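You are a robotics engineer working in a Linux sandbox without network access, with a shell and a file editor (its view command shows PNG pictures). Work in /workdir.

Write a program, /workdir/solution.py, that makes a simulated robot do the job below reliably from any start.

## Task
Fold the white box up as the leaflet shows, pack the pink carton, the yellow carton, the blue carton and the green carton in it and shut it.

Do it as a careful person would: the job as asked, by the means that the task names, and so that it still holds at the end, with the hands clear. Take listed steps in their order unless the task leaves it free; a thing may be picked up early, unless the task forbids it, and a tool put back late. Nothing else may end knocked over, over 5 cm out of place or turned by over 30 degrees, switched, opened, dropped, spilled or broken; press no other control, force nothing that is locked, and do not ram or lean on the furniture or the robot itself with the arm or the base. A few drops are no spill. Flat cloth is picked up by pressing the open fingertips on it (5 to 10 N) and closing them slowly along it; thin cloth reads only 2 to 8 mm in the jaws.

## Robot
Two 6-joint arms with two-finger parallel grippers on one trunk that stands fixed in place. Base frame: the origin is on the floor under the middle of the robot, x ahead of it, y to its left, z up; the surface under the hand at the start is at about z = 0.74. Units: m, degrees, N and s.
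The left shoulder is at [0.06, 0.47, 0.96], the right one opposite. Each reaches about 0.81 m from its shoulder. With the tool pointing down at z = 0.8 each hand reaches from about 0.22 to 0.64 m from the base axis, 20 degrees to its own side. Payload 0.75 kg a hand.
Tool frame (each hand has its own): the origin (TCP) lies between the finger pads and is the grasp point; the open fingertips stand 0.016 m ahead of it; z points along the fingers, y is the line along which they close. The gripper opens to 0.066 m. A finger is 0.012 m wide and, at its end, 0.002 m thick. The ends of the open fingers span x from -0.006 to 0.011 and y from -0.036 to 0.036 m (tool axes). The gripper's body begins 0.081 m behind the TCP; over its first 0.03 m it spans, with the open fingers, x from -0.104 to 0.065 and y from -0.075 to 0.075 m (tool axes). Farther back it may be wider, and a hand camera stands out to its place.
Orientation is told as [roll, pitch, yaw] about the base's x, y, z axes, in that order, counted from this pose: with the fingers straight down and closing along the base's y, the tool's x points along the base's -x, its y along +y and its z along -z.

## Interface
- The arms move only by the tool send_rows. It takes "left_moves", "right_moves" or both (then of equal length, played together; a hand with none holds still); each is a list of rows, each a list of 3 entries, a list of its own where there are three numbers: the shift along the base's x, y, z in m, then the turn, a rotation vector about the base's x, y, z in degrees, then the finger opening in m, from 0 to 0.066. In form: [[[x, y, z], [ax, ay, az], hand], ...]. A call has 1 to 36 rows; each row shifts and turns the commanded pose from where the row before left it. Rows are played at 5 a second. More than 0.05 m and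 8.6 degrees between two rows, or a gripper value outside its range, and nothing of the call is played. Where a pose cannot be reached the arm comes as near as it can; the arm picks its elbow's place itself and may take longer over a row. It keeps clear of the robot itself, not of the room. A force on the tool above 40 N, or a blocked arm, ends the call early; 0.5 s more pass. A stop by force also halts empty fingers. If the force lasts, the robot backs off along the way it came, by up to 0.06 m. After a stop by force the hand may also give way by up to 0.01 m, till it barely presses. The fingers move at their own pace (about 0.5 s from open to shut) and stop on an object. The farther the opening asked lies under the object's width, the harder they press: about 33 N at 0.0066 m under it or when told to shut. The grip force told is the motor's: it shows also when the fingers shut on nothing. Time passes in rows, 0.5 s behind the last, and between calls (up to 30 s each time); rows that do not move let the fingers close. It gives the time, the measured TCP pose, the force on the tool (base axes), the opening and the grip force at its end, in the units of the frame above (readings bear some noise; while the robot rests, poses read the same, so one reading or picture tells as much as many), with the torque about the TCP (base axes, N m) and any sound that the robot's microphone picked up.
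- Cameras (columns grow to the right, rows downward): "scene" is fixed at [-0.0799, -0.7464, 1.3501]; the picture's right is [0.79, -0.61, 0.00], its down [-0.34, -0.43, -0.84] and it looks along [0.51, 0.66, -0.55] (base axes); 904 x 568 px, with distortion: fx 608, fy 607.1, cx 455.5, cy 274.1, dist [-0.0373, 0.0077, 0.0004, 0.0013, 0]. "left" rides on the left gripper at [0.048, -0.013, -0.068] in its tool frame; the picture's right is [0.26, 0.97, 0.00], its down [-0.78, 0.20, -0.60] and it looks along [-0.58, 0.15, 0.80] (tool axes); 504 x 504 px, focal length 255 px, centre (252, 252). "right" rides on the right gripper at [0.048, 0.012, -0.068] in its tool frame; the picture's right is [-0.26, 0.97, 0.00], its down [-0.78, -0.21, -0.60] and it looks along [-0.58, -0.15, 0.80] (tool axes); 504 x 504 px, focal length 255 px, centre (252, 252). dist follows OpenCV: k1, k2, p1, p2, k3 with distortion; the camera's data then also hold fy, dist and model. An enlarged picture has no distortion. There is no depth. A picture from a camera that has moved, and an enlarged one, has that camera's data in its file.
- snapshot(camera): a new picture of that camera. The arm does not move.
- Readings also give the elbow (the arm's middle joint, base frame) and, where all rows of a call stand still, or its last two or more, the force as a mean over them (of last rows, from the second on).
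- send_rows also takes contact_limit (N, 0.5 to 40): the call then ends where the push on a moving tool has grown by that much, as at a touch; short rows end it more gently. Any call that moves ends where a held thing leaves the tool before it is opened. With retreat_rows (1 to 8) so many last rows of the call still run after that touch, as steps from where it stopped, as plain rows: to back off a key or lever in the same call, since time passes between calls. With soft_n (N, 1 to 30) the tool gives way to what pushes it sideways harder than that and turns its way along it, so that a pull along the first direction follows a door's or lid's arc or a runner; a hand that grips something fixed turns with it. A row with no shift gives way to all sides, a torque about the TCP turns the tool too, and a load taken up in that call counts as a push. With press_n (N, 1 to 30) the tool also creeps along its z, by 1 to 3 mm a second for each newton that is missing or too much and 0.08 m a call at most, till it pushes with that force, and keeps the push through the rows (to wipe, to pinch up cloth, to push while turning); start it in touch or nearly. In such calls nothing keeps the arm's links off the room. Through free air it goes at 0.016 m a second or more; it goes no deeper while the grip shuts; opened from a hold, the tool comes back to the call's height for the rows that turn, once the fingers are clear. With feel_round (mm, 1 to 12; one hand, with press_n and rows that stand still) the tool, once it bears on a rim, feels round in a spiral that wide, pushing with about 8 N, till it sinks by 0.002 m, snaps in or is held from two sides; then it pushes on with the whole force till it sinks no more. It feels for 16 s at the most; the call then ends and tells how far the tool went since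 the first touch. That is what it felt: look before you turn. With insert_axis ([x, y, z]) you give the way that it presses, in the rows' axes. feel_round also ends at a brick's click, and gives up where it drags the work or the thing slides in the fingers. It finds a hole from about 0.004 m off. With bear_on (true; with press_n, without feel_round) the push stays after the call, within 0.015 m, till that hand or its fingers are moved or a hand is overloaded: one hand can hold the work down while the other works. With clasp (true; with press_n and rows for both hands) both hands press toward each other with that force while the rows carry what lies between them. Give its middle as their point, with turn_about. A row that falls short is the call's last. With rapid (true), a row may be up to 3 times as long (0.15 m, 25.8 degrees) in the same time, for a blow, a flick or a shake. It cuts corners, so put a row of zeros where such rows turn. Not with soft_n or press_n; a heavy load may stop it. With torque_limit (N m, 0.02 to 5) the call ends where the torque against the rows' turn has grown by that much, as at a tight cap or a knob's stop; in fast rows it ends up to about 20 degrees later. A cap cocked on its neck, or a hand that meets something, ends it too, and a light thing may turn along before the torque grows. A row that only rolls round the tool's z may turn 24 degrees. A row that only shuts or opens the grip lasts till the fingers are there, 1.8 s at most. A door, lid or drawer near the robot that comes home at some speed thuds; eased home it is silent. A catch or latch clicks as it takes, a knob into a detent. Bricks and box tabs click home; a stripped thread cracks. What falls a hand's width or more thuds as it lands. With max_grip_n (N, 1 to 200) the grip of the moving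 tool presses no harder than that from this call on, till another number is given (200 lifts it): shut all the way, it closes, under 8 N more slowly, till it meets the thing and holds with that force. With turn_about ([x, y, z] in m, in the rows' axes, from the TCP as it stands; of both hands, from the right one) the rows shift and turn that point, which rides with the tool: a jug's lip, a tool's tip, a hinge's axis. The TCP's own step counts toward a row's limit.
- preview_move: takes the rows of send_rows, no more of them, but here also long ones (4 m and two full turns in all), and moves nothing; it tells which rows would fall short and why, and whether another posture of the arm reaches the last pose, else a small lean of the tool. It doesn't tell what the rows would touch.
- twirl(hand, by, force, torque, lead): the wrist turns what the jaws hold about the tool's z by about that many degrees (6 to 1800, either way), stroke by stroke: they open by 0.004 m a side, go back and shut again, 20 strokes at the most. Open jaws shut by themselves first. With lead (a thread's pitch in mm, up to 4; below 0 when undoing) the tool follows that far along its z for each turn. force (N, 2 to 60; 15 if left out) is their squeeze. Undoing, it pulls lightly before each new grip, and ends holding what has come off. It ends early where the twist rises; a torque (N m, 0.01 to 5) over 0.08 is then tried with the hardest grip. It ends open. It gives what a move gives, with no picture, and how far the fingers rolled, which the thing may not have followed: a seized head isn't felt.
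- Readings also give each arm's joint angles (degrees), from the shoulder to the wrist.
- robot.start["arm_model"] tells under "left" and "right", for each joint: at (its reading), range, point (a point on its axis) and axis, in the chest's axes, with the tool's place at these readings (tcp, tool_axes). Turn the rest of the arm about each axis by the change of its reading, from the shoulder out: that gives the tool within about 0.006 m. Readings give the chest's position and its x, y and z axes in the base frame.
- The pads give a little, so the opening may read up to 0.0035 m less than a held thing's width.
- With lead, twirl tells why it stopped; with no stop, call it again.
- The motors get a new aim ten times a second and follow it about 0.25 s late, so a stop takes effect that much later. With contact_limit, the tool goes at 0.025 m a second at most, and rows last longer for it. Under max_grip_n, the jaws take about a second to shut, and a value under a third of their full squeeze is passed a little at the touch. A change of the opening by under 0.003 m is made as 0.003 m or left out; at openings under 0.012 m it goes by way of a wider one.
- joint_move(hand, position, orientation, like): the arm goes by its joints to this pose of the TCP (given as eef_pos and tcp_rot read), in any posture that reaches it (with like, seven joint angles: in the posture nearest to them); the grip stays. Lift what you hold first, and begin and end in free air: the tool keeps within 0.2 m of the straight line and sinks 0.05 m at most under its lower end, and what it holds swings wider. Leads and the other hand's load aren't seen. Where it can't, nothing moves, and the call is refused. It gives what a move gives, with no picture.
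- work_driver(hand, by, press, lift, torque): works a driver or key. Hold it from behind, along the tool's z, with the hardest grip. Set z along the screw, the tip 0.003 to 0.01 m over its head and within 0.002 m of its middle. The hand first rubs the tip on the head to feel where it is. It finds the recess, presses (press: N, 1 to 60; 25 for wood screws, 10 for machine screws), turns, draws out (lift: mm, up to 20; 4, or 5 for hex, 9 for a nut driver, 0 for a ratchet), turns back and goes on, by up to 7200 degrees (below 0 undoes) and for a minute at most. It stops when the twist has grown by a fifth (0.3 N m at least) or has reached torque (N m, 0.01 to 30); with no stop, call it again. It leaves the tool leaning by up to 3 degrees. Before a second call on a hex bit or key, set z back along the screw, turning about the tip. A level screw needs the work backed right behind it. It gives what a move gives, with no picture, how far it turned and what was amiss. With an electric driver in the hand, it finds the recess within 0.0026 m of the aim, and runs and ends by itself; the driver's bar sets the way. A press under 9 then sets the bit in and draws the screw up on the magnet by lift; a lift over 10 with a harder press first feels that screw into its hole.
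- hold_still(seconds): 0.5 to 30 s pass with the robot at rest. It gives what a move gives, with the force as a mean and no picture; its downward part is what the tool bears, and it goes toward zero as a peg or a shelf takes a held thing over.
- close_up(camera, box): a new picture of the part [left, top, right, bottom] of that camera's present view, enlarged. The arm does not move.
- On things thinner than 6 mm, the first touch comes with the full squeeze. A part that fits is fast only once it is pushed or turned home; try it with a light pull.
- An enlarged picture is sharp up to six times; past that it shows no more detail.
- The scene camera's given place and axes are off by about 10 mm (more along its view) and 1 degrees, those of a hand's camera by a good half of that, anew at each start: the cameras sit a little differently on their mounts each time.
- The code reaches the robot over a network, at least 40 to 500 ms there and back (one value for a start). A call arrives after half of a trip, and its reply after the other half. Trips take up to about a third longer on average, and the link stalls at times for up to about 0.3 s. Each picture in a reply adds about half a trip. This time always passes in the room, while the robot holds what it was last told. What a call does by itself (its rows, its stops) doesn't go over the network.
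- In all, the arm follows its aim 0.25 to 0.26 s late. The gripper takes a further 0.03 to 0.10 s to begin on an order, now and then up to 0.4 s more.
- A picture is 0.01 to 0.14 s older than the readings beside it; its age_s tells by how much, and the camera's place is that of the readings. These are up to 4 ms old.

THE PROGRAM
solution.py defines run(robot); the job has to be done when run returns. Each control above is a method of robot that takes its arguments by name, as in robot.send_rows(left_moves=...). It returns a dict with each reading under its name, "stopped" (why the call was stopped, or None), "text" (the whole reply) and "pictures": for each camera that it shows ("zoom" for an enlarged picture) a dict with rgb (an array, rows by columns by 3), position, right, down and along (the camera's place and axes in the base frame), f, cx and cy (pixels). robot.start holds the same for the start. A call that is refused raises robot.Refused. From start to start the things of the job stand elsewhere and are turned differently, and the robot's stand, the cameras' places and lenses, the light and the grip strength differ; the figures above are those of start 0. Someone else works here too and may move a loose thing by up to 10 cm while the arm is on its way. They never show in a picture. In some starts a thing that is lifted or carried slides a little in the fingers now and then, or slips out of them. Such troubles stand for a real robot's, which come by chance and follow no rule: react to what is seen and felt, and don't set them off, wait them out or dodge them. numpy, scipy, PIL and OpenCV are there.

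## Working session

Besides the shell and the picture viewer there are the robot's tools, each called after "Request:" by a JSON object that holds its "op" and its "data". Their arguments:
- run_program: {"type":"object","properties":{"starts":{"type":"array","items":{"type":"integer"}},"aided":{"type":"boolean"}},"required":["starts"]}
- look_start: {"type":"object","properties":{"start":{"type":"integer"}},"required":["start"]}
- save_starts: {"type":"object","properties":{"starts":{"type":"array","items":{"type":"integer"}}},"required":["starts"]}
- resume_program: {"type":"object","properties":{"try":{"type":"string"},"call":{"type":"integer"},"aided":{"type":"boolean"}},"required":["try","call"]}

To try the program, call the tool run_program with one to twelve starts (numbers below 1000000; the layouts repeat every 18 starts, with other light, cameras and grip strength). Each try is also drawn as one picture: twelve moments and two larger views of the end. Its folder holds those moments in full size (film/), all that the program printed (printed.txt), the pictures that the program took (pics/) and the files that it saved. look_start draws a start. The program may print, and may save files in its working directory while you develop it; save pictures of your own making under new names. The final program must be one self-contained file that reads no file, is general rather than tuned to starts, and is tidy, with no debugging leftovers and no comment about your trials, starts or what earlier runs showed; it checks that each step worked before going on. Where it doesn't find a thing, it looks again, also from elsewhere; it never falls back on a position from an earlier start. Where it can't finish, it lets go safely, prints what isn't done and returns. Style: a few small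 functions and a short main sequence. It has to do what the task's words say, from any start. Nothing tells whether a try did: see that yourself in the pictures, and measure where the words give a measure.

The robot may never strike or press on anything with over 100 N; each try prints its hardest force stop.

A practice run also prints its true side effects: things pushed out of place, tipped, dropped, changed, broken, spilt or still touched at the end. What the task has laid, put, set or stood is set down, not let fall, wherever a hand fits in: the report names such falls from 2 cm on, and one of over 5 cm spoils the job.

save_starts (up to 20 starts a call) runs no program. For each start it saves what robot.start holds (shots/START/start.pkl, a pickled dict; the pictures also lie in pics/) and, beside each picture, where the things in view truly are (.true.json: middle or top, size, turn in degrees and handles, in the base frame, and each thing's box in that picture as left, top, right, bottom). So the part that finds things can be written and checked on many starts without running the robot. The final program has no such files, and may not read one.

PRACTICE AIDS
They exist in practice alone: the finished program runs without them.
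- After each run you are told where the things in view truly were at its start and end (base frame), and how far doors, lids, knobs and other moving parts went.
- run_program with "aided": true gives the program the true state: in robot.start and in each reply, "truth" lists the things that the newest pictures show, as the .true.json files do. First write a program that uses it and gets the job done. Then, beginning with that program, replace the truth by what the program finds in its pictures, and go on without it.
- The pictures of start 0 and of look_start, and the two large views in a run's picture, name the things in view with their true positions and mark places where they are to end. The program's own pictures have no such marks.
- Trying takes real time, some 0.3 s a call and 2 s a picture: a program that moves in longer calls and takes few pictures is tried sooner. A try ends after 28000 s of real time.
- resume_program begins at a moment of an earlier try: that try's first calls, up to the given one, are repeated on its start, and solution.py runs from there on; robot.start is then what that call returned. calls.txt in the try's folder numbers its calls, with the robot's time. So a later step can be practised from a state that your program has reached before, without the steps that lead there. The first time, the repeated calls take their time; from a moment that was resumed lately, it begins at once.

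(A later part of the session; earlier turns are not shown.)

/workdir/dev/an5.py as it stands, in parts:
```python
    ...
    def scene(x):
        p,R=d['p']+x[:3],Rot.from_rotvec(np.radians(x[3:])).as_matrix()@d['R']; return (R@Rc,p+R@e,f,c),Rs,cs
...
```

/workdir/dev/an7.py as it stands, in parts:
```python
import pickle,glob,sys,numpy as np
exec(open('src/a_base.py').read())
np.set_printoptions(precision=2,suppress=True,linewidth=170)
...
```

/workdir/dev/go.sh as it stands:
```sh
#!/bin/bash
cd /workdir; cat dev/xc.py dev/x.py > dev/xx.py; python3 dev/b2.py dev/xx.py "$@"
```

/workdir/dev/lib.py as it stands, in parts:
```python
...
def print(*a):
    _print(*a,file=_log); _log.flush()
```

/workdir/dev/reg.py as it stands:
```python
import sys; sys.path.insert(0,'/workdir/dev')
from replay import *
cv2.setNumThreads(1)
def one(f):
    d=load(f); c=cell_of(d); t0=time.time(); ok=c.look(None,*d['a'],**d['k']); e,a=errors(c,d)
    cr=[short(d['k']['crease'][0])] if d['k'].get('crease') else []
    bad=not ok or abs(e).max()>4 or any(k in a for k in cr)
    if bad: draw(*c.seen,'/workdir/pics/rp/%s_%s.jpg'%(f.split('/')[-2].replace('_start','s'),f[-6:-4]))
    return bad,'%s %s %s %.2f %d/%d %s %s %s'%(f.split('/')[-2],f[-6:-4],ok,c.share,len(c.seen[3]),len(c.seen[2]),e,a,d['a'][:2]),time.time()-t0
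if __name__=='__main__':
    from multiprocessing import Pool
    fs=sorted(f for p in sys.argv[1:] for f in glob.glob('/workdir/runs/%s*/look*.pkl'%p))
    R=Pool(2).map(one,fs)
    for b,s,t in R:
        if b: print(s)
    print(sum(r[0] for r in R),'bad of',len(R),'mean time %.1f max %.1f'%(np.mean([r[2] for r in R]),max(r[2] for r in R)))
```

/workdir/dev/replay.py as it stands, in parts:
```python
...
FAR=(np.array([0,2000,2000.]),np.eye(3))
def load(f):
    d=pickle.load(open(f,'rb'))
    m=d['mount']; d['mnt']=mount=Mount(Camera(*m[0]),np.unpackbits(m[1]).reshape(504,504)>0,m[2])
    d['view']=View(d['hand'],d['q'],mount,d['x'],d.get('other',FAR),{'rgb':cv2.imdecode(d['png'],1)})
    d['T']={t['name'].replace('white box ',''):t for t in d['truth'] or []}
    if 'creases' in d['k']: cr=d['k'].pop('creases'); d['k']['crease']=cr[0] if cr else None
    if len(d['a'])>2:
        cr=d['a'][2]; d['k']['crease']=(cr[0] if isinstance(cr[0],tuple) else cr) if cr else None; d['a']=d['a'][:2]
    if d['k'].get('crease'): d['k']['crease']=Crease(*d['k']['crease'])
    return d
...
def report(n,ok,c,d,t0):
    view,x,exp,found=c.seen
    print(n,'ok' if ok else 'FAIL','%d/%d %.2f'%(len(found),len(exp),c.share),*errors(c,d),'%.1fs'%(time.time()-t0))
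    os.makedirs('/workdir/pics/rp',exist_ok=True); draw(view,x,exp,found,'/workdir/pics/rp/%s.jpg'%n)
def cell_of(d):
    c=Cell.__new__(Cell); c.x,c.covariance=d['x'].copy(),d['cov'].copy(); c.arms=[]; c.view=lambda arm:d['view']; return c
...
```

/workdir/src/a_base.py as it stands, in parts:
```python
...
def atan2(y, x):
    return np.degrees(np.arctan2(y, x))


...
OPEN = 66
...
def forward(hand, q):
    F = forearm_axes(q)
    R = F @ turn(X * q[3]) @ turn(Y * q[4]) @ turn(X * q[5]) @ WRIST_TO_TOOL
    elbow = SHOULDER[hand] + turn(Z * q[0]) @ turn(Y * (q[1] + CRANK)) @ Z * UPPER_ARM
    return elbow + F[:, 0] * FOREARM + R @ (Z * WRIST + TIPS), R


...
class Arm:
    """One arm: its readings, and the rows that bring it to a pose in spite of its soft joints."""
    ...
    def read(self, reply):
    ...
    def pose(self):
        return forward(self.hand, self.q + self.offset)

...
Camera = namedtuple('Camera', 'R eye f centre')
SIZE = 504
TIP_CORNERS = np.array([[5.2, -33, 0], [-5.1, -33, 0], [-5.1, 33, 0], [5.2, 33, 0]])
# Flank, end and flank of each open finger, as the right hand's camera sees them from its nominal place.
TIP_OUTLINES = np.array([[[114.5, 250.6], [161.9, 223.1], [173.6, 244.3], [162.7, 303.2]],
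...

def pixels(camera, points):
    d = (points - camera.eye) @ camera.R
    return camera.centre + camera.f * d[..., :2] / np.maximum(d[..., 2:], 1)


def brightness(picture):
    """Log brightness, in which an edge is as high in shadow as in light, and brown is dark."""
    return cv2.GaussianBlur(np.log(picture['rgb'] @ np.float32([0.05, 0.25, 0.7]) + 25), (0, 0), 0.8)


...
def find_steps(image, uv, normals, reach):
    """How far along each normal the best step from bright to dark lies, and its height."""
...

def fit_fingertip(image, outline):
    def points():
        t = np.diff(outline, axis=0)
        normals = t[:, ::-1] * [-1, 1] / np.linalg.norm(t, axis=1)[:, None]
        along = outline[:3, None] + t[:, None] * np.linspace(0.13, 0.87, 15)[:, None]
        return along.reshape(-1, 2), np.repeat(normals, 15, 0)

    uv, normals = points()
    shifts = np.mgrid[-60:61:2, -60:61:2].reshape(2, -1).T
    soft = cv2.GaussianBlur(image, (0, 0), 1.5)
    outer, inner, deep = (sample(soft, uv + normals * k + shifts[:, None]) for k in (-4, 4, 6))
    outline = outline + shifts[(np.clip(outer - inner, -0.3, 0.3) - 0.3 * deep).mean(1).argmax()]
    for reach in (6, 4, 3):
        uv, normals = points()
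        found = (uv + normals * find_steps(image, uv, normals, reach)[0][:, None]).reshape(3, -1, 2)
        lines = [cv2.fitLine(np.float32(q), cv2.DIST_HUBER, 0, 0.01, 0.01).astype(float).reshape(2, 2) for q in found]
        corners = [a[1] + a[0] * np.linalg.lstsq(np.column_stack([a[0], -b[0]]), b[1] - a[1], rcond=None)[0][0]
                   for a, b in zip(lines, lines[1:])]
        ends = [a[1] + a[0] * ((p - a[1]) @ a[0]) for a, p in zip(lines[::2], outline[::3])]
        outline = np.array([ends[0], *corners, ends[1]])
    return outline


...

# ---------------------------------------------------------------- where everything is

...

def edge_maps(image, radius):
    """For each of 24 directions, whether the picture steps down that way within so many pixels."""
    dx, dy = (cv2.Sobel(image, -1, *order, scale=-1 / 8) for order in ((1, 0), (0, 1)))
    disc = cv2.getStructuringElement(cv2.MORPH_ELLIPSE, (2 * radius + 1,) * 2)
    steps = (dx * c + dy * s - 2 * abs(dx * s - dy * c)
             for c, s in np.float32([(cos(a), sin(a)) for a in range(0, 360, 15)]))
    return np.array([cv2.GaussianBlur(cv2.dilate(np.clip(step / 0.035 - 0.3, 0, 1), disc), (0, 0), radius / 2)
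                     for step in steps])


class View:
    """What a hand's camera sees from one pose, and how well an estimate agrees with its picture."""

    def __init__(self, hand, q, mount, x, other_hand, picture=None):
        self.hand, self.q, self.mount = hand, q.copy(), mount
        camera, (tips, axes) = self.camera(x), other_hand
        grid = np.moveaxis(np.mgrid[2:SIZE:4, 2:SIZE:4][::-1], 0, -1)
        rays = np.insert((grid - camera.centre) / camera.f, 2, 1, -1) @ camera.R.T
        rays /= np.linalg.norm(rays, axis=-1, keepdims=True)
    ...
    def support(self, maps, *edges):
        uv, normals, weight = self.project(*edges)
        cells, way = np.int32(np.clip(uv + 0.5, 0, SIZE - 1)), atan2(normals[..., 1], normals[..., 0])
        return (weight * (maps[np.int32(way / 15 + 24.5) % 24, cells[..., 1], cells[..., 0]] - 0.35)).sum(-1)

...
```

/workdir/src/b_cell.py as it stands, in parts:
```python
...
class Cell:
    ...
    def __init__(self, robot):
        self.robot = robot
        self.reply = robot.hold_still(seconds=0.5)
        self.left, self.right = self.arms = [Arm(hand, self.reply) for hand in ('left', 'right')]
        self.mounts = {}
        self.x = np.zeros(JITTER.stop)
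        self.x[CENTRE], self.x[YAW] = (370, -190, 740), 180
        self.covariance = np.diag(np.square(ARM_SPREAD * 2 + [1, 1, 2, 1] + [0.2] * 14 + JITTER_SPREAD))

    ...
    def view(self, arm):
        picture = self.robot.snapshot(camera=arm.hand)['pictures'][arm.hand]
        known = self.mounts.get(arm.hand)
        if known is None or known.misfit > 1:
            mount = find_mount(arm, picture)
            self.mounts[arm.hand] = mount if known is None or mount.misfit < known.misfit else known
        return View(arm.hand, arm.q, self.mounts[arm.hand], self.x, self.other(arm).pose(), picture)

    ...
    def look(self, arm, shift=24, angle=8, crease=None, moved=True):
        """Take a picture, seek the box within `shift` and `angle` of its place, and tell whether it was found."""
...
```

```bash
cd /workdir && python3 - <<'E'
s=open('src/a_base.py').read()
i=s.index('def fit_fingertip'); j=s.index('# ---------------------------------------------------------------- where everything is')
# move edge_maps up
a=s.index('def edge_maps'); b=s.index('class View:'); em=s[a:b]; s=s[:a]+s[b:]
new=em+'''def edge_response(maps, uv, normals):
    cells, way = np.int32(np.clip(uv + 0.5, 0, SIZE - 1)), atan2(normals[..., 1], normals[..., 0])
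    return maps[np.int32(way / 15 + 24.5) % 24, cells[..., 1], cells[..., 0]]


def finger_edges(corners):
    """Points along the flank, end and flank of each open finger, given its end's corners, and their inward normals."""
    corners = corners.reshape(-1, 2, 2, 2)
    outlines = np.concatenate([corners[:, :, :1] + FLANKS[:, :1], corners, corners[:, :, 1:] + FLANKS[:, 1:]], 2)
    t = np.diff(outlines, axis=2)[..., None, :]
    uv = outlines[:, :, :3, None] + t * np.linspace(0.13, 0.87, 12)[:, None]
    return uv, t[..., ::-1] * [-1, 1] / np.linalg.norm(t, axis=-1, keepdims=True) + 0 * uv


def find_corners(image, corners, reach):
    """The corners of the fingers' ends where their edges meet in the picture, and the share of edges found."""
    uv, normals = (v.reshape(-1, 2) for v in finger_edges(corners))
    gap, height = find_steps(image, uv, normals, reach)
    lines = np.array([cv2.fitLine(np.float32(points), cv2.DIST_HUBER, 0, 0.01, 0.01).reshape(2, 2)
                      for points in (uv + normals * gap[:, None]).reshape(6, -1, 2)], float)
    return np.array([a[1] + a[0] * np.linalg.lstsq(np.column_stack([a[0], -b[0]]), b[1] - a[1], rcond=None)[0][0]
                     for a, b in zip(lines[[0, 1, 3, 4]], lines[[1, 2, 4, 5]])]), (height > 0.25).mean()


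Mount = namedtuple('Mount', 'camera clear misfit')


def find_mount(arm, picture):
    """Where the camera sits on the hand, from the open fingertips, and which pixels they leave clear."""
    p, R = forward(arm.hand, arm.q)
    axes = np.column_stack([picture['right'], picture['down'], picture['along']])
    camera = Camera(R.T @ axes, (np.array(picture['position']) * 1000 - p) @ R, picture['f'],
                    np.array([picture['cx'], picture['cy']]) - 0.5)
    k = 1 if arm.hand == 'right' else -1
    image = brightness(picture)[:, ::k].copy()

    def corners_from(eye):
        return (pixels(camera._replace(eye=eye), TIP_CORNERS * [1, k, 1]) - camera.centre) * [k, 1] + camera.centre

    eyes = camera.eye + np.mgrid[-18:19:1.5, -18:19:1.5, -18:19:2].reshape(3, -1).T
    scores = edge_response(edge_maps(image, 3), *finger_edges(corners_from(eyes[:, None]))).sum((1, 2, 3))
    corners = corners_from(eyes[scores.argmax()])
    for reach in (6, 4, 3):
        corners, share = find_corners(image, corners, reach)
    fit = least_squares(lambda eye: (corners_from(eye) - corners).ravel(), camera.eye, loss='soft_l1')
    clear = np.ones(image.shape, np.uint8)
    for (a, b), (u, v) in zip(corners_from(fit.x).reshape(2, 2, 2), FLANKS):
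        cv2.fillPoly(clear, [np.int32([a + 15 * u, a, b, b + 15 * v])], 0)
    clear = cv2.erode(clear, np.ones((15, 15), np.uint8))[:, ::k] > 0
    return Mount(camera._replace(eye=fit.x), clear, abs(fit.fun).max() + 5 * (1 - share))


'''
s=s[:i]+new+s[j:]
i=s.index('# Flank, end and flank of each open'); j=s.index('def pixels')
s=s[:i]+'''# The ways in which the flanks of each open finger leave its end, as the right hand's camera sees them.
FLANKS = np.array([[[-39, 22.5], [-8.2, 44]], [[21, 40], [45, 4]]])


'''+s[j:]
s=s.replace('''        cells, way = np.int32(np.clip(uv + 0.5, 0, SIZE - 1)), atan2(normals[..., 1], normals[..., 0])
        return (weight * (maps[np.int32(way / 15 + 24.5) % 24, cells[..., 1], cells[..., 0]] - 0.35)).sum(-1)''','''        return (weight * (edge_response(maps, uv, normals) - 0.35)).sum(-1)''')
open('src/a_base.py','w').write(s)
E
cat > dev/an11.py <<'E'
import sys; sys.path.insert(0,'/workdir/dev')
from replay import *
for s in range(18):
    S=pickle.load(open('shots/%d/start.pkl'%s,'rb'))
    for h in ('right','left'):
        a=Arm(h,S); pic=S['pictures'][h]; t0=time.time(); m=find_mount(a,pic); out=['%s %.1f'%(m.camera.eye,m.misfit)]
        if os.path.exists('runs/061_start%d'%s):
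            ims=[load('runs/061_start%d/look%02d.pkl'%(s,i))['view'].rgb for i in (1,2,3,4)] if h=='right' else [cv2.imdecode(d['pic']['rgb'],1) for d in pickle.load(open('runs/061_start%d/shots.pkl'%s,'rb')) if d['hand']=='left']
            for im in ims:
                m=find_mount(a,dict(pic,rgb=im)); out.append('%s %.1f'%(m.camera.eye,m.misfit))
        print(s,h[0],*out)
print(time.time()-t0)
E
python3 dev/an11.py 2>&1 | tail -40
```

```text
0 r [ 41.2   9.6 -88.5] 0.6
0 l [ 42.  -11.  -85.4] 1.3
1 r [ 48.2   7.7 -90.4] 1.1 [ 48.1   7.7 -90.4] 1.3 [ 48.1   7.6 -90.4] 1.0 [ 48.2   7.6 -90.4] 1.0 [ 48.1   7.7 -90.3] 1.0
1 l [ 36.2  -7.4 -75.5] 1.7 [ 36.1  -7.4 -75.5] 1.9 [ 36.1  -7.4 -75.5] 1.9 [ 36.1  -7.4 -75.5] 2.3
2 r [ 37.9  12.3 -73.6] 0.6
2 l [ 46.8 -12.6 -79.2] 1.2
3 r [ 43.5   9.9 -81.5] 0.5
3 l [ 43.1  -9.2 -83.5] 2.1
4 r [ 45.7   9.2 -85.2] 0.9
4 l [ 50.1  -5.6 -80.2] 1.0
5 r [ 34.6  12.3 -78. ] 2.5 [ 40.3   9.1 -90. ] 10.2 [ 34.6  12.3 -78. ] 3.0 [ 34.5  12.3 -77.9] 2.1 [ 34.6  12.3 -78. ] 2.7
5 l [ 39.2  -9.2 -85.9] 1.1 [ 39.2  -9.3 -86. ] 0.8 [ 39.3  -9.2 -85.9] 0.7 [ 39.2  -9.2 -85.9] 0.6
6 r [ 41.7  13.7 -92.6] 0.9 [ 45.8  12.1 -99.7] 26.5 [ 41.6  13.6 -92.6] 1.0 [ 41.6  13.6 -92.6] 1.4 [ 41.6  13.7 -92.5] 1.0
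6 l [ 50.1 -13.9 -84.3] 0.6 [ 50.1 -13.9 -84.2] 0.5 [ 50.1 -13.8 -84.1] 0.4 [ 50.1 -13.9 -84.2] 0.3
7 r [ 37.5  17.3 -82.6] 1.8 [ 37.9  19.2 -85.9] 5.0 [ 37.1  17.3 -82.3] 1.9 [ 37.3  17.3 -82.5] 1.2 [ 37.2  17.3 -82.4] 0.9
7 l [ 51.7 -20.4 -93.9] 0.8 [ 51.7 -20.4 -93.9] 0.7 [ 51.7 -20.4 -93.8] 2.3 [ 51.7 -20.4 -93.9] 1.2
8 r [ 42.9  12.5 -81.3] 1.1
8 l [ 38.1  -5.3 -83.1] 0.4
9 r [ 52.9  14.2 -94.2] 0.2 [ 52.7  14.2 -93.9] 0.9 [ 52.8  14.2 -94.1] 0.6 [ 53.   14.1 -94.3] 0.4 [ 52.9  14.1 -94.1] 0.3
9 l [ 41.2  -9.4 -82.6] 0.3 [ 41.2  -9.4 -82.6] 0.6 [ 41.2  -9.5 -82.7] 0.3 [ 41.2  -9.5 -82.6] 0.6
10 r [ 43.   11.7 -86. ] 0.7
10 l [ 36.7 -19.4 -85.9] 1.0
11 r [ 43.8  19.3 -83.3] 3.8
11 l [ 41.8 -19.  -90.9] 1.0
12 r [ 45.7  15.1 -81.2] 2.0 [ 47.2  14.3 -85.1] 14.0 [ 45.6  15.1 -81.3] 2.0 [ 45.7  15.1 -81.3] 2.1 [ 45.6  15.2 -81.2] 2.0
12 l [ 49.7 -18.4 -90.9] 0.3 [ 49.7 -18.3 -90.8] 0.7 [ 49.6 -18.3 -91. ] 0.5 [ 49.6 -18.4 -91.1] 1.0
13 r [ 48.5  13.2 -79.2] 2.3
13 l [ 40.9  -5.5 -87.7] 1.7
14 r [ 47.4  12.4 -82.6] 0.3 [ 47.4  12.4 -82.4] 0.6 [ 47.3  12.3 -82.4] 0.8 [ 47.4  12.3 -82.4] 0.7 [ 47.3  12.4 -82.3] 0.6
14 l [ 43.3 -13.6 -84.1] 0.8 [ 43.3 -13.6 -84.1] 0.7 [ 43.4 -13.6 -84.1] 0.9 [ 43.3 -13.6 -84.1] 0.8
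15 r [ 46.7  16.4 -84. ] 1.2
15 l [ 48.8 -16.  -96. ] 0.9
16 r [ 42.7  14.6 -91.9] 0.3
16 l [ 42.7 -13.2 -74.6] 1.3
17 r [ 44.8   7.2 -80. ] 1.5 [ 47.3   5.5 -85.4] 20.5 [ 44.8   7.2 -80.1] 1.6 [ 44.8   7.2 -80.1] 1.9 [ 44.8   7.2 -80. ] 1.9
17 l [ 32.2 -15.3 -74.8] 2.2 [ 32.1 -15.3 -75. ] 2.2 [ 32.1 -15.3 -75. ] 2.1 [ 32.  -15.3 -74.9] 1.8
0.3332390785217285
```

```bash
cd /workdir && cat > dev/an10.py <<'E'
import sys; sys.path.insert(0,'/workdir/dev')
from replay import *
for s in (1,5,6,7,9,12,14,17):
    c=None; S=pickle.load(open('shots/%d/start.pkl'%s,'rb')); m=find_mount(Arm('right',S),S['pictures']['right'])
    for i in (1,2,3,4):
        d=load('runs/061_start%d/look%02d.pkl'%(s,i))
        if c is None: c=cell_of(d)
        c.view=lambda arm:View('right',d['q'],m,c.x,FAR,{'rgb':d['view'].rgb}); t0=time.time()
        ok=c.look(None,*((160,180) if i==1 else (30,8)),moved=i==1); report('%d_%d'%(s,i),ok,c,d,t0)
    print(c.x[:9],np.sqrt(np.diag(c.covariance))[:9])
print('start pictures')
for s in range(18):
    S=pickle.load(open('shots/%d/start.pkl'%s,'rb')); a=Arm('right',S); m=find_mount(a,S['pictures']['right'])
    d=load('runs/061_start1/look01.pkl'); c=cell_of(d); c.view=lambda arm:View('right',a.q,m,c.x,Arm('left',S).pose(),S['pictures']['right'])
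    import json; d['T']={t['name']:t for t in (lambda j:j if isinstance(j,list) else j['things'])(json.load(open(glob.glob('shots/%d/pics/*scene.true.json'%s)[0]))) if t['name']=='white box'}
    t0=time.time(); ok=c.look(None,160,180); report('s%d'%s,ok,c,d,t0)
E
export OMP_NUM_THREADS=1 OPENBLAS_NUM_THREADS=1; python3 dev/an10.py 2>&1 | tail -62
```

```text
1_1 ok 228/230 0.95 [  9.2 -14.7   2.2] {} 1.4s
1_2 ok 153/174 0.81 [  8.5 -12.3  -0.1] {} 0.3s
1_3 ok 84/84 0.91 [12.6 -8.5 -1.2] {} 0.3s
1_4 ok 158/193 0.79 [12.3 -9.6 -1.4] {} 0.3s
[-0.2  0.4 -0.2 -4.6 -0.5  2.8  0.  -0.2  0.3] [1.2 0.3 0.4 0.2 0.3 0.7 0.1 0.1 0.6]
5_1 ok 238/239 0.96 [-0.1  2.2  2. ] {} 1.6s
5_2 ok 151/154 0.91 [-4.5 -0.9  0.6] {} 0.3s
5_3 ok 80/82 0.89 [-5.2 -1.1  0.4] {} 0.3s
5_4 ok 163/170 0.90 [-5.5 -1.   0.4] {} 0.3s
[ 0.2 -0.2  0.3 -0.5  1.1  1.5 -0.2 -0.3  0.1] [1.2 0.3 0.4 0.2 0.3 0.7 0.1 0.1 0.6]
6_1 ok 292/293 0.96 [-0.1 11.6 -0. ] {} 1.4s
6_2 ok 182/182 0.95 [-0.9  9.9  1. ] {} 0.3s
6_3 ok 86/86 0.91 [-2.2 10.8  0.7] {} 0.3s
6_4 ok 182/184 0.94 [-1.5 10.5  0.9] {} 0.3s
[-0.1 -0.4  0.2  3.9 -1.2 -1.   0.2 -0.2 -0.1] [1.2 0.3 0.4 0.2 0.3 0.6 0.1 0.1 0.6]
7_1 ok 295/327 0.86 [ 6.7 -1.1 -0.8] {} 1.5s
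7_2 ok 157/158 0.93 [ 8.9 -3.8 -0.4] {} 0.3s
7_3 ok 76/77 0.89 [10.5 -3.  -1. ] {} 0.3s
7_4 ok 167/187 0.86 [10.6 -4.2 -1. ] {} 0.3s
[-0.   0.1 -0.2 -2.5 -1.8 -0.1  0.6  0.3  0. ] [1.2 0.3 0.4 0.2 0.3 0.7 0.1 0.1 0.6]
9_1 ok 235/291 0.78 [ 0.7  7.8 -0.2] {} 1.3s
9_2 ok 123/124 0.92 [-2.1  6.9  0.2] {} 0.3s
9_3 ok 89/91 0.90 [-3.3  5.5  0.6] {} 0.3s
9_4 ok 163/164 0.93 [-3.9  4.4  0.7] {} 0.3s
[-0.2 -0.2  0.1  2.4 -0.  -0.6  0.5  0.1 -0. ] [1.2 0.4 0.5 0.2 0.4 0.7 0.2 0.1 0.6]
12_1 ok 266/266 0.96 [9.6 4.  3.6] {} 1.4s
12_2 ok 143/144 0.92 [3.1 1.4 0.9] {} 0.3s
12_3 ok 69/69 0.89 [3.6 1.2 0.8] {} 0.3s
12_4 ok 185/186 0.95 [3.5 0.9 0.6] {} 0.3s
[ 0.2  0.   0.   0.1 -1.3  2.9 -0.   0.5  0.3] [1.2 0.3 0.4 0.2 0.3 0.6 0.1 0.1 0.6]
14_1 ok 253/304 0.78 [ 0.1  5.8 -4. ] {} 1.4s
14_2 ok 116/146 0.74 [ 7.8 -2.3 -1. ] {} 0.3s
14_3 ok 75/87 0.78 [ 6.8 -3.  -0.9] {} 0.3s
14_4 ok 168/191 0.82 [ 6.4 -3.6 -1.1] {} 0.3s
[-0.2 -0.  -0.  -1.6 -0.8 -3.2  0.2  0.2 -0.3] [1.2 0.3 0.3 0.2 0.3 0.7 0.1 0.1 0.6]
17_1 ok 255/256 0.96 [3.2 1.  5.1] {} 1.4s
17_2 ok 189/202 0.87 [10.3 -5.5 -0.4] {} 0.3s
17_3 ok 93/94 0.91 [11.5 -6.6 -0.9] {} 0.3s
17_4 ok 189/193 0.93 [11.8 -7.8 -1.3] {} 0.3s
[ 0.   0.2 -0.3 -3.  -1.4  5.7 -0.3  0.6  0.5] [1.2 0.2 0.4 0.2 0.3 0.6 0.1 0.1 0.6]
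start pictures
s0 ok 265/265 0.95 [-1.   3.4  0.2] {} 1.3s
s1 ok 185/188 0.93 [ 8.1 -9.9  1.4] {} 1.4s
s2 ok 180/180 0.95 [ 7.1 -3.8 -1. ] {} 1.4s
s3 ok 272/272 0.96 [-5.9  5.2  1.1] {} 1.3s
s4 ok 242/243 0.96 [-1.5  4.8  0.3] {} 1.3s
s5 ok 248/249 0.96 [-0.3  3.5  2.1] {} 1.5s
s6 ok 222/222 0.96 [-3.   9.4  0.3] {} 1.4s
s7 ok 155/155 0.94 [ 0.3 -6.8 -1.3] {} 1.4s
s8 ok 269/269 0.96 [-12.7  -0.6  -1.5] {} 1.4s
s9 ok 194/195 0.94 [2.2 2.6 0.1] {} 1.3s
s10 ok 139/139 0.93 [4.4 9.2 2.2] {} 1.4s
s11 ok 194/194 0.95 [  8.1 -13.6  -4.3] {} 1.4s
s12 ok 264/264 0.96 [1.8 4.3 3.6] {} 1.3s
s13 ok 228/228 0.96 [ 2.7 -0.1  1.1] {} 1.5s
s14 ok 172/172 0.94 [-16.4  -3.5  -3.9] {} 1.3s
s15 ok 277/277 0.95 [2.1 6.2 2.2] {} 1.3s
s16 ok 219/220 0.95 [9.7 4.2 3.5] {} 1.5s
s17 ok 273/273 0.97 [11.7  3.5  5. ] {} 1.4s
```

```bash
cd /workdir && python3 - <<'E'
s=open('src/b_cell.py').read()
s=s.replace("        self.mounts = {}\n","        self.mounts = {arm.hand: find_mount(arm, robot.start['pictures'][arm.hand]) for arm in self.arms\n                       if arm.hand in robot.start.get('pictures', {})}\n")
s=s.replace('''        known = self.mounts.get(arm.hand)
        if known is None or known.misfit > 1:
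            mount = find_mount(arm, picture)
            self.mounts[arm.hand] = mount if known is None or mount.misfit < known.misfit else known
''','''        if self.mounts[arm.hand].misfit > 3.5 and arm.opening > OPEN - 1:
            self.mounts[arm.hand] = min(self.mounts[arm.hand], find_mount(arm, picture), key=lambda m: m.misfit)
''')
open('src/b_cell.py','w').write(s)
E
dev/go.sh 62 842
```

```text
062_start15 clock 842.3 call ['533', '842.3', 's', 'send_rows']
```

Request:
{"op": "resume_program", "data": {"try": "062_start15", "call": 534, "aided": true}}

```text
start 15: the program ran to its end; ended at 1259 s after 209 calls; force stops 0; side effects: none; picture: runs/072_start15/film.png
truly, at the start (base frame, m): white box middle [0.394, -0.181, 0.741], turned -177.0 degrees; pink carton middle [0.581, 0.222, 0.76], turned 115.0 degrees; white box inside top [0.394, -0.183, 0.743], turned -177.0 degrees; yellow carton middle [0.499, 0.244, 0.76], turned 105.0 degrees; blue carton middle [0.454, 0.173, 0.76], turned 108.0 degrees; green carton middle [0.372, 0.195, 0.76], turned 118.0 degrees; order board middle [0.486, 0.212, 0.744], turned 111.0 degrees; white box inner wall middle [0.385, -0.014, 0.741], turned to -0.0 degrees (shut 90.0, open 0.0); white box right front ear middle [0.266, -0.08, 0.741], turned to -0.0 degrees (shut 90.0, open 0.0); white box wall top middle [0.387, -0.043, 0.741], turned to -0.0 degrees (shut 90.0, open 0.0); white box front wall middle [0.388, -0.073, 0.741], turned to -0.0 degrees (shut 90.0, open 0.0); white box right side middle [0.271, -0.187, 0.741], turned to 0.0 degrees (shut 90.0, open 0.0); white box right back ear middle [0.277, -0.294, 0.741], turned to 0.0 degrees (shut 90.0, open 0.0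); white box left front ear middle [0.511, -0.067, 0.741], turned to -0.0 degrees (shut 90.0, open 0.0); white box back wall middle [0.399, -0.289, 0.741], turned to -0.0 degrees (shut 90.0, open 0.0); white box left side middle [0.517, -0.175, 0.741], turned to 0.0 degrees (shut 90.0, open 0.0)
truly, at the end (base frame, m): white box middle [0.357, -0.116, 0.741], turned -168.0 degrees; pink carton middle [0.581, 0.222, 0.76], turned 115.0 degrees; white box inside top [0.357, -0.117, 0.743], turned -168.0 degrees; yellow carton middle [0.499, 0.244, 0.76], turned 105.0 degrees; blue carton middle [0.454, 0.173, 0.76], turned 108.0 degrees; green carton middle [0.372, 0.195, 0.76], turned 118.0 degrees; white box right lid wing middle [0.283, -0.207, 0.856], turned to 93.5 degrees (shut 90.0, open 0.0); white box lid flap middle [0.368, -0.171, 0.94], turned to 54.0 degrees (shut 90.0, open 0.0); white box wall top middle [0.341, -0.039, 0.795], turned to 84.1 degrees (shut 90.0, open 0.0); white box lid middle [0.376, -0.209, 0.858], turned to 52.2 degrees (shut 90.0, open 0.0); white box front wall middle [0.34, -0.036, 0.768], turned to 89.5 degrees (shut 90.0, open 0.0); white box inner wall middle [0.342, -0.043, 0.769], turned to 95.1 degrees (shut 90.0, open 0.0); white box right back ear middle [0.307, -0.207, 0.768], turned to 87.4 degrees (shut 90.0, open 0.0); white box right side middle [0.262, -0.135, 0.768], turned to 89.1 degrees (shut 90.0, open 0.0); white box back wall middle [0.377, -0.212, 0.763], turned to 51.9 degrees (shut 90.0, open 0.0); white box left lid wing middle [0.46, -0.171, 0.856], turned to 97.4 degrees (shut 90.0, open 0.0)
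truly, parts that move: white box inner wall turns from 90 (shut) to 0 (open) degrees: -0 at the start, -0 to 95.1 on the way, 95.1 at the end; white box right front ear turns from 90 (shut) to 0 (open) degrees: -0 at the start, -0 to -0 on the way, -0 at the end; white box wall top turns from 90 (shut) to 0 (open) degrees: -0 at the start, -0 to 88.3 on the way, 84.1 at the end; white box front wall turns from 90 (shut) to 0 (open) degrees: -0 at the start, -0 to 90.5 on the way, 89.5 at the end; white box right side turns from 90 (shut) to 0 (open) degrees: 0 at the start, 0 to 90.3 on the way, 89.1 at the end; white box right back ear turns from 90 (shut) to 0 (open) degrees: 0 at the start, 0 to 150.9 on the way, 87.4 at the end; white box left front ear turns from 90 (shut) to 0 (open) degrees: -0 at the start, -0 to 89.6 on the way, 89.6 at the end; white box back wall turns from 90 (shut) to 0 (open) degrees: -0 at the start, -0.4 to 90.5 on the way, 51.9 at the end
```

```bash
cd /workdir && python3 dev/lg.py | head -70
```

```text
072_start15
look1 r t848 ok 0.81/54 [273 -113 738 177] e [-1.8 0.8] 1 fw=89/90 iw=91/? lbe=68/? lfe=90/? llw=97/98 ls=88/89 rbe=74/72 rfe=90/? rs=88/? wt=88/?
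P14 t850 o [48. 0.7] i [-17.8 4.] l 2.9 F [1 -2 26] g 65.9/0 0.1
peel t854 o [18.1 37.7] i [-15.1 4.7] l -44.9 F [3 -3 6] g 46.8/0 16.3
look2 r t864 ok 0.79/198 [273 -106 738 177] e [-2.2 -0.3] 1 lbe=69/68 lf=17/16 wt=88/88
look3 r t869 ok 0.80/51 [273 -106 738 177] e [-2.2 -0.] 1 
P14 t871 o [48.3 0.6] i [-17.5 3.7] l 2.7 F [1 0 24] g 65.9/1 16.3
STOP t876 stopped in row 15 (right hand): the held thing left the tool; the commanded []
peel t876 o [14.3 33.7] i [-14.7 4.8] l -45.0 F [-1 0 4] g 41.0/0 64.1
look4 r t887 ok 0.71/122 [275 -100 738 177] e [-1.9 -9.4] 1 iw=91/91 lf=44/34 lfe=90/90
look5 r t892 ok 0.58/54 [275 -94 738 177] e [-1.7 -3.7] 1 
P14 t895 o [40.1 0.5] i [-25.7 3.8] l 2.8 F [1 -1 23] g 65.9/0 34.0
sw124/34 t906 o [-8.5 19.3] i [-22.9 4.5] l -45.7 F [8 -3 17] g 20.7/0 110.7
look6 r t916 ok 0.87/141 [275 -79 738 177] e [-2.4 0.6] 0 lf=60/60
look7 r t922 ok 0.79/55 [275 -79 738 177] e [-2.5 0.7] 1 
P26 t926 o [30.6 0.6] i [-34.8 3.4] l 2.5 F [1 -2 22] g 65.5/0 60.5
sw136/42 t935 o [-15.9 19.2] i [-30.4 4.4] l -45.5 F [5 1 22] g 20.7/0 139.0
look8 r t946 ok 0.72/189 [275 -80 738 177] e [-2.2 1.7] 0 lf=78/79
look9 r t961 ok 0.82/280 [365 -119 738 186] e [-1.3 2.] -0 iw=91/93 rs=89/90 wt=88/86
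look10 r t966 FAIL 0.53/151 [365 -119 738 186] e [-1.6 1.3] -0 
look11 r t966 FAIL 0.54/150 [366 -119 738 186] e [-0.8 1.6] -0 
P14 t969 o [48.4 0.7] i [-17.4 4.1] l 2.9 F [2 0 28] g 65.9/0 0.1
peel t973 o [17.7 37.7] i [-15.4 4.6] l -45.0 F [4 0 6] g 46.8/0 0.0
look12 r t982 ok 0.65/287 [364 -119 738 187] e [-2.2 1.6] 0 
look13 r t985 FAIL 0.49/149 [365 -119 738 187] e [-1.9 1.5] 0 
look14 r t985 FAIL 0.51/148 [365 -119 738 187] e [-1.3 1.5] -0 
P14 t988 o [48.1 0.6] i [-17.7 3.7] l 2.7 F [1 2 27] g 65.9/0 0.1
peel t991 o [16.6 38.5] i [-17.4 4.5] l -45.0 F [3 1 4] g 48.0/0 2.3
look15 r t1000 ok 0.65/285 [367 -118 738 187] e [-2.8 2.] 1 rlw=1/2
look16 r t1004 FAIL 0.50/152 [367 -117 738 187] e [-2.2 2.1] 0 
look17 r t1004 FAIL 0.52/152 [368 -117 738 187] e [-1.8 2.2] 0 
P14 t1006 o [47.5 0.5] i [-18.3 3.8] l 2.8 F [3 1 27] g 65.9/0 2.3
peel t1010 o [17.5 37.1] i [-14.5 4.6] l -45.5 F [5 0 9] g 45.6/0 20.2
look18 r t1019 ok 0.65/276 [373 -115 738 188] e [-2.8 1.4] 1 rlw=18/20
look19 r t1022 ok 0.63/189 [373 -115 738 188] e [-2.3 1.5] 0 
P21 t1025 o [49.6 0.5] i [-15.9 3.4] l 2.5 F [0 1 22] g 65.5/0 20.2
peel t1029 o [19.3 34.3] i [-9.4 4.6] l -46.0 F [5 -1 18] g 41.3/4 78.8
look20 r t1040 ok 0.80/256 [375 -115 738 188] e [-0.7 1.8] 0 rbe=71/71 rlw=41/42
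look21 r t1044 ok 0.69/179 [375 -115 738 188] e [-1. 1.4] -0 
P14 t1048 o [40. 0.5] i [-25.4 3.8] l 2.8 F [1 1 25] g 65.5/0 41.7
STOP t1057 stopped in row 3 (right hand): the held thing left the tool; the commanded []
sw135/33 t1057 o [-12.1 9.2] i [-16.5 4.4] l -47.6 F [0 -1 1] g 6.6/20 152.0
look22 r t1069 ok 0.70/300 [380 -113 738 188] e [-2. 1.3] 1 rlw=83/83
look23 r t1074 ok 0.71/187 [379 -114 738 188] e [-2.4 1.] 1 
P19 t1078 o [17.6 0.4] i [-47.8 3.7] l 2.8 F [0 1 22] g 65.5/0 83.1
sw162/33 t1085 o [-26.5 11.7] i [-41.4 3.3] l -29.5 F [14 1 29] g 17.2/0 161.5
look24 r t1096 ok 0.74/173 [382 -114 738 188] e [-1.3 1.8] 0 rlw=93/94
look25 r t1108 ok 0.81/329 [343 -118 738 180] e [-0.8 1.4] 0 
look26 l t1114 ok 0.89/105 [350 -118 738 179] e [6.5 1.8] -0 
pin [-1.6 3.4 13.1] [-1.7 0. -2.8]
left back ear t1127 err [-6.1 2.7 -1.] [0.2 0.5 3.5] F [-6.6 -3.3 1.8] g 5.1/11 iw=95 lbe=148 wt=84 [0.351, -0.118, 0.741] -178.0
look27 r t1141 ok 0.82/147 [347 -119 738 181] e [-1.6 0.5] -0 lbe=87/86
right back ear t1153 err [5.2 -2.8 -0.9] [-0.3 -0.2 -3.7] F [4.6 2.6 -1.6] g 3.5/11 rbe=151 rs=89 [0.349, -0.121, 0.742] -179.0
look28 r t1164 ok 0.83/308 [347 -119 738 181] e [-0.2 1.6] -0 rbe=88/87
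lifted t1176 o [115.2 177.9] i [113.5 176.3] l -43 F [2 -2 0] g 2/11 bw=39 l=14 lf=80 [349 -120 743] -179.0
let go t1182 o [202.3 131.4] i [166.4 126.2] l -8 F [0 -1 -2] g 36/0 l=-1 lf=79 [349 -121 742] -179.0
s45 t1199 o [75.7 133.7] i [75.7 133.7] l -52 F [-3 1 0] g 0/22 fw=90 lbe=90 l=43 [349 -121 743] -179.0
open t1202 o [116.1 183.5] i [75. 132.] l -51 F [-2 -1 -2] g 66/0 fw=90 [349 -121 742] -179.0
h42/63 t1204 o [137.2 149.4] i [80.2 130.5] l -18 F [-3 3 0] g 60/0 bw=90 l=46 rbe=90 [349 -121 742] -179.0
h38/83 t1206 o [141. 133.5] i [88.1 126.2] l -8 F [-2 2 1] g 53/0 l=51 lf=82 [349 -121 742] -179.0
h35/92 t1207 o [143.5 123.8] i [90.3 119.5] l -5 F [-3 2 2] g 53/0 l=54 lf=87 [349 -121 741] -179.0
h32/106 t1208 o [142.3 115.4] i [88.9 113.] l -3 F [-1 1 1] g 53/0 bw=86 l=62 lf=89 [349 -121 741] -179.0
h24/106 t1210 o [148. 94.5] i [91.5 98.3] l 4 F [-3 2 1] g 57/0 bw=85 l=71 [349 -121 741] -179.0
h18/106 t1212 o [150.5 82.2] i [94.5 92.] l 10 F [-3 4 6] g 57/1 l=74 lf=92 [349 -121 741] -179.0
h12/103 t1213 o [154.6 77.1] i [98.6 92.8] l 16 F [-8 7 17] g 58/5 bw=90 l=69 lf=98 [349 -121 741] -179.0
unhook t1215 o [162.1 110.8] i [98.7 92.9] l -16 F [-6 5 14] g 66/0 [349 -121 741] -179.0
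left off t1218 o [160.7 108.9] i [97.4 90.5] l -16 F [1 -2 3] g 66/0 l=70 lf=63 [357 -126 741] -171.0
s6 t1219 o [160.5 85.2] i [96.9 68.] l -15 F [-1 1 4] g 66/0 l=82 lf=59 [357 -126 741] -171.0
s2 t1220 o [162. 81.1] i [98.4 63.9] l -15 F [-2 1 7] g 66/0 l=85 lf=44 [358 -125 741] -171.0
s-1 t1221 o [163.1 78.6] i [99.5 61.2] l -15 F [-4 2 11] g 66/0 l=87 lf=29 [358 -124 741] -171.0
```

```bash
cd /workdir && python3 dev/lg.py | tail -6; ls runs/072_start15/pics | tail -32 | tr '\n' ' '; python3 - <<'E'
import cv2,glob,numpy as np
fs=sorted(glob.glob('/workdir/runs/072_start15/pics/*scene.png'))[-14:-2]
ims=[]
for f in fs:
    im=cv2.imread(f)[130:400,300:660]; im=cv2.resize(im,None,fx=1.35,fy=1.35,interpolation=cv2.INTER_CUBIC); cv2.putText(im,f.split('/')[-1][:3],(5,20),0,.7,(0,0,255),2); ims.append(im)
cv2.imwrite('/workdir/pics/s.png',np.vstack([np.hstack(ims[i:i+4]) for i in range(0,12,4)]))
E
```

```text
s2 t1220 o [162. 81.1] i [98.4 63.9] l -15 F [-2 1 7] g 66/0 l=85 lf=44 [358 -125 741] -171.0
s-1 t1221 o [163.1 78.6] i [99.5 61.2] l -15 F [-4 2 11] g 66/0 l=87 lf=29 [358 -124 741] -171.0
off t1232 o [-68.5 217.1] i [-67.5 217.4] l 0 F [1 -1 1] g 66/0 bw=52 l=52 lf=54 rbe=87 [357 -116 741] -168.0
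later t1238 o [-69. 216.8] i [-68. 217.] l 0 F [1 -2 0] g 66/0 [357 -116 741] -168.0
later t1259 o [-69.5 217.] i [-68.5 217.1] l 0 F [1 0 1] g 66/0 [357 -116 741] -168.0

782_scene.json 782_scene.png 784_scene.json 784_scene.png 786_scene.json 786_scene.png 788_scene.json 788_scene.png 790_scene.json 790_scene.png 792_scene.json 792_scene.png 794_scene.json 794_scene.png 796_scene.json 796_scene.png 798_scene.json 798_scene.png 800_scene.json 800_scene.png 802_scene.json 802_scene.png 804_scene.json 804_scene.png 806_scene.json 806_scene.png 810_zoom.json 810_zoom.png 812_scene.json 812_scene.png 814_scene.json 814_scene.png 
```

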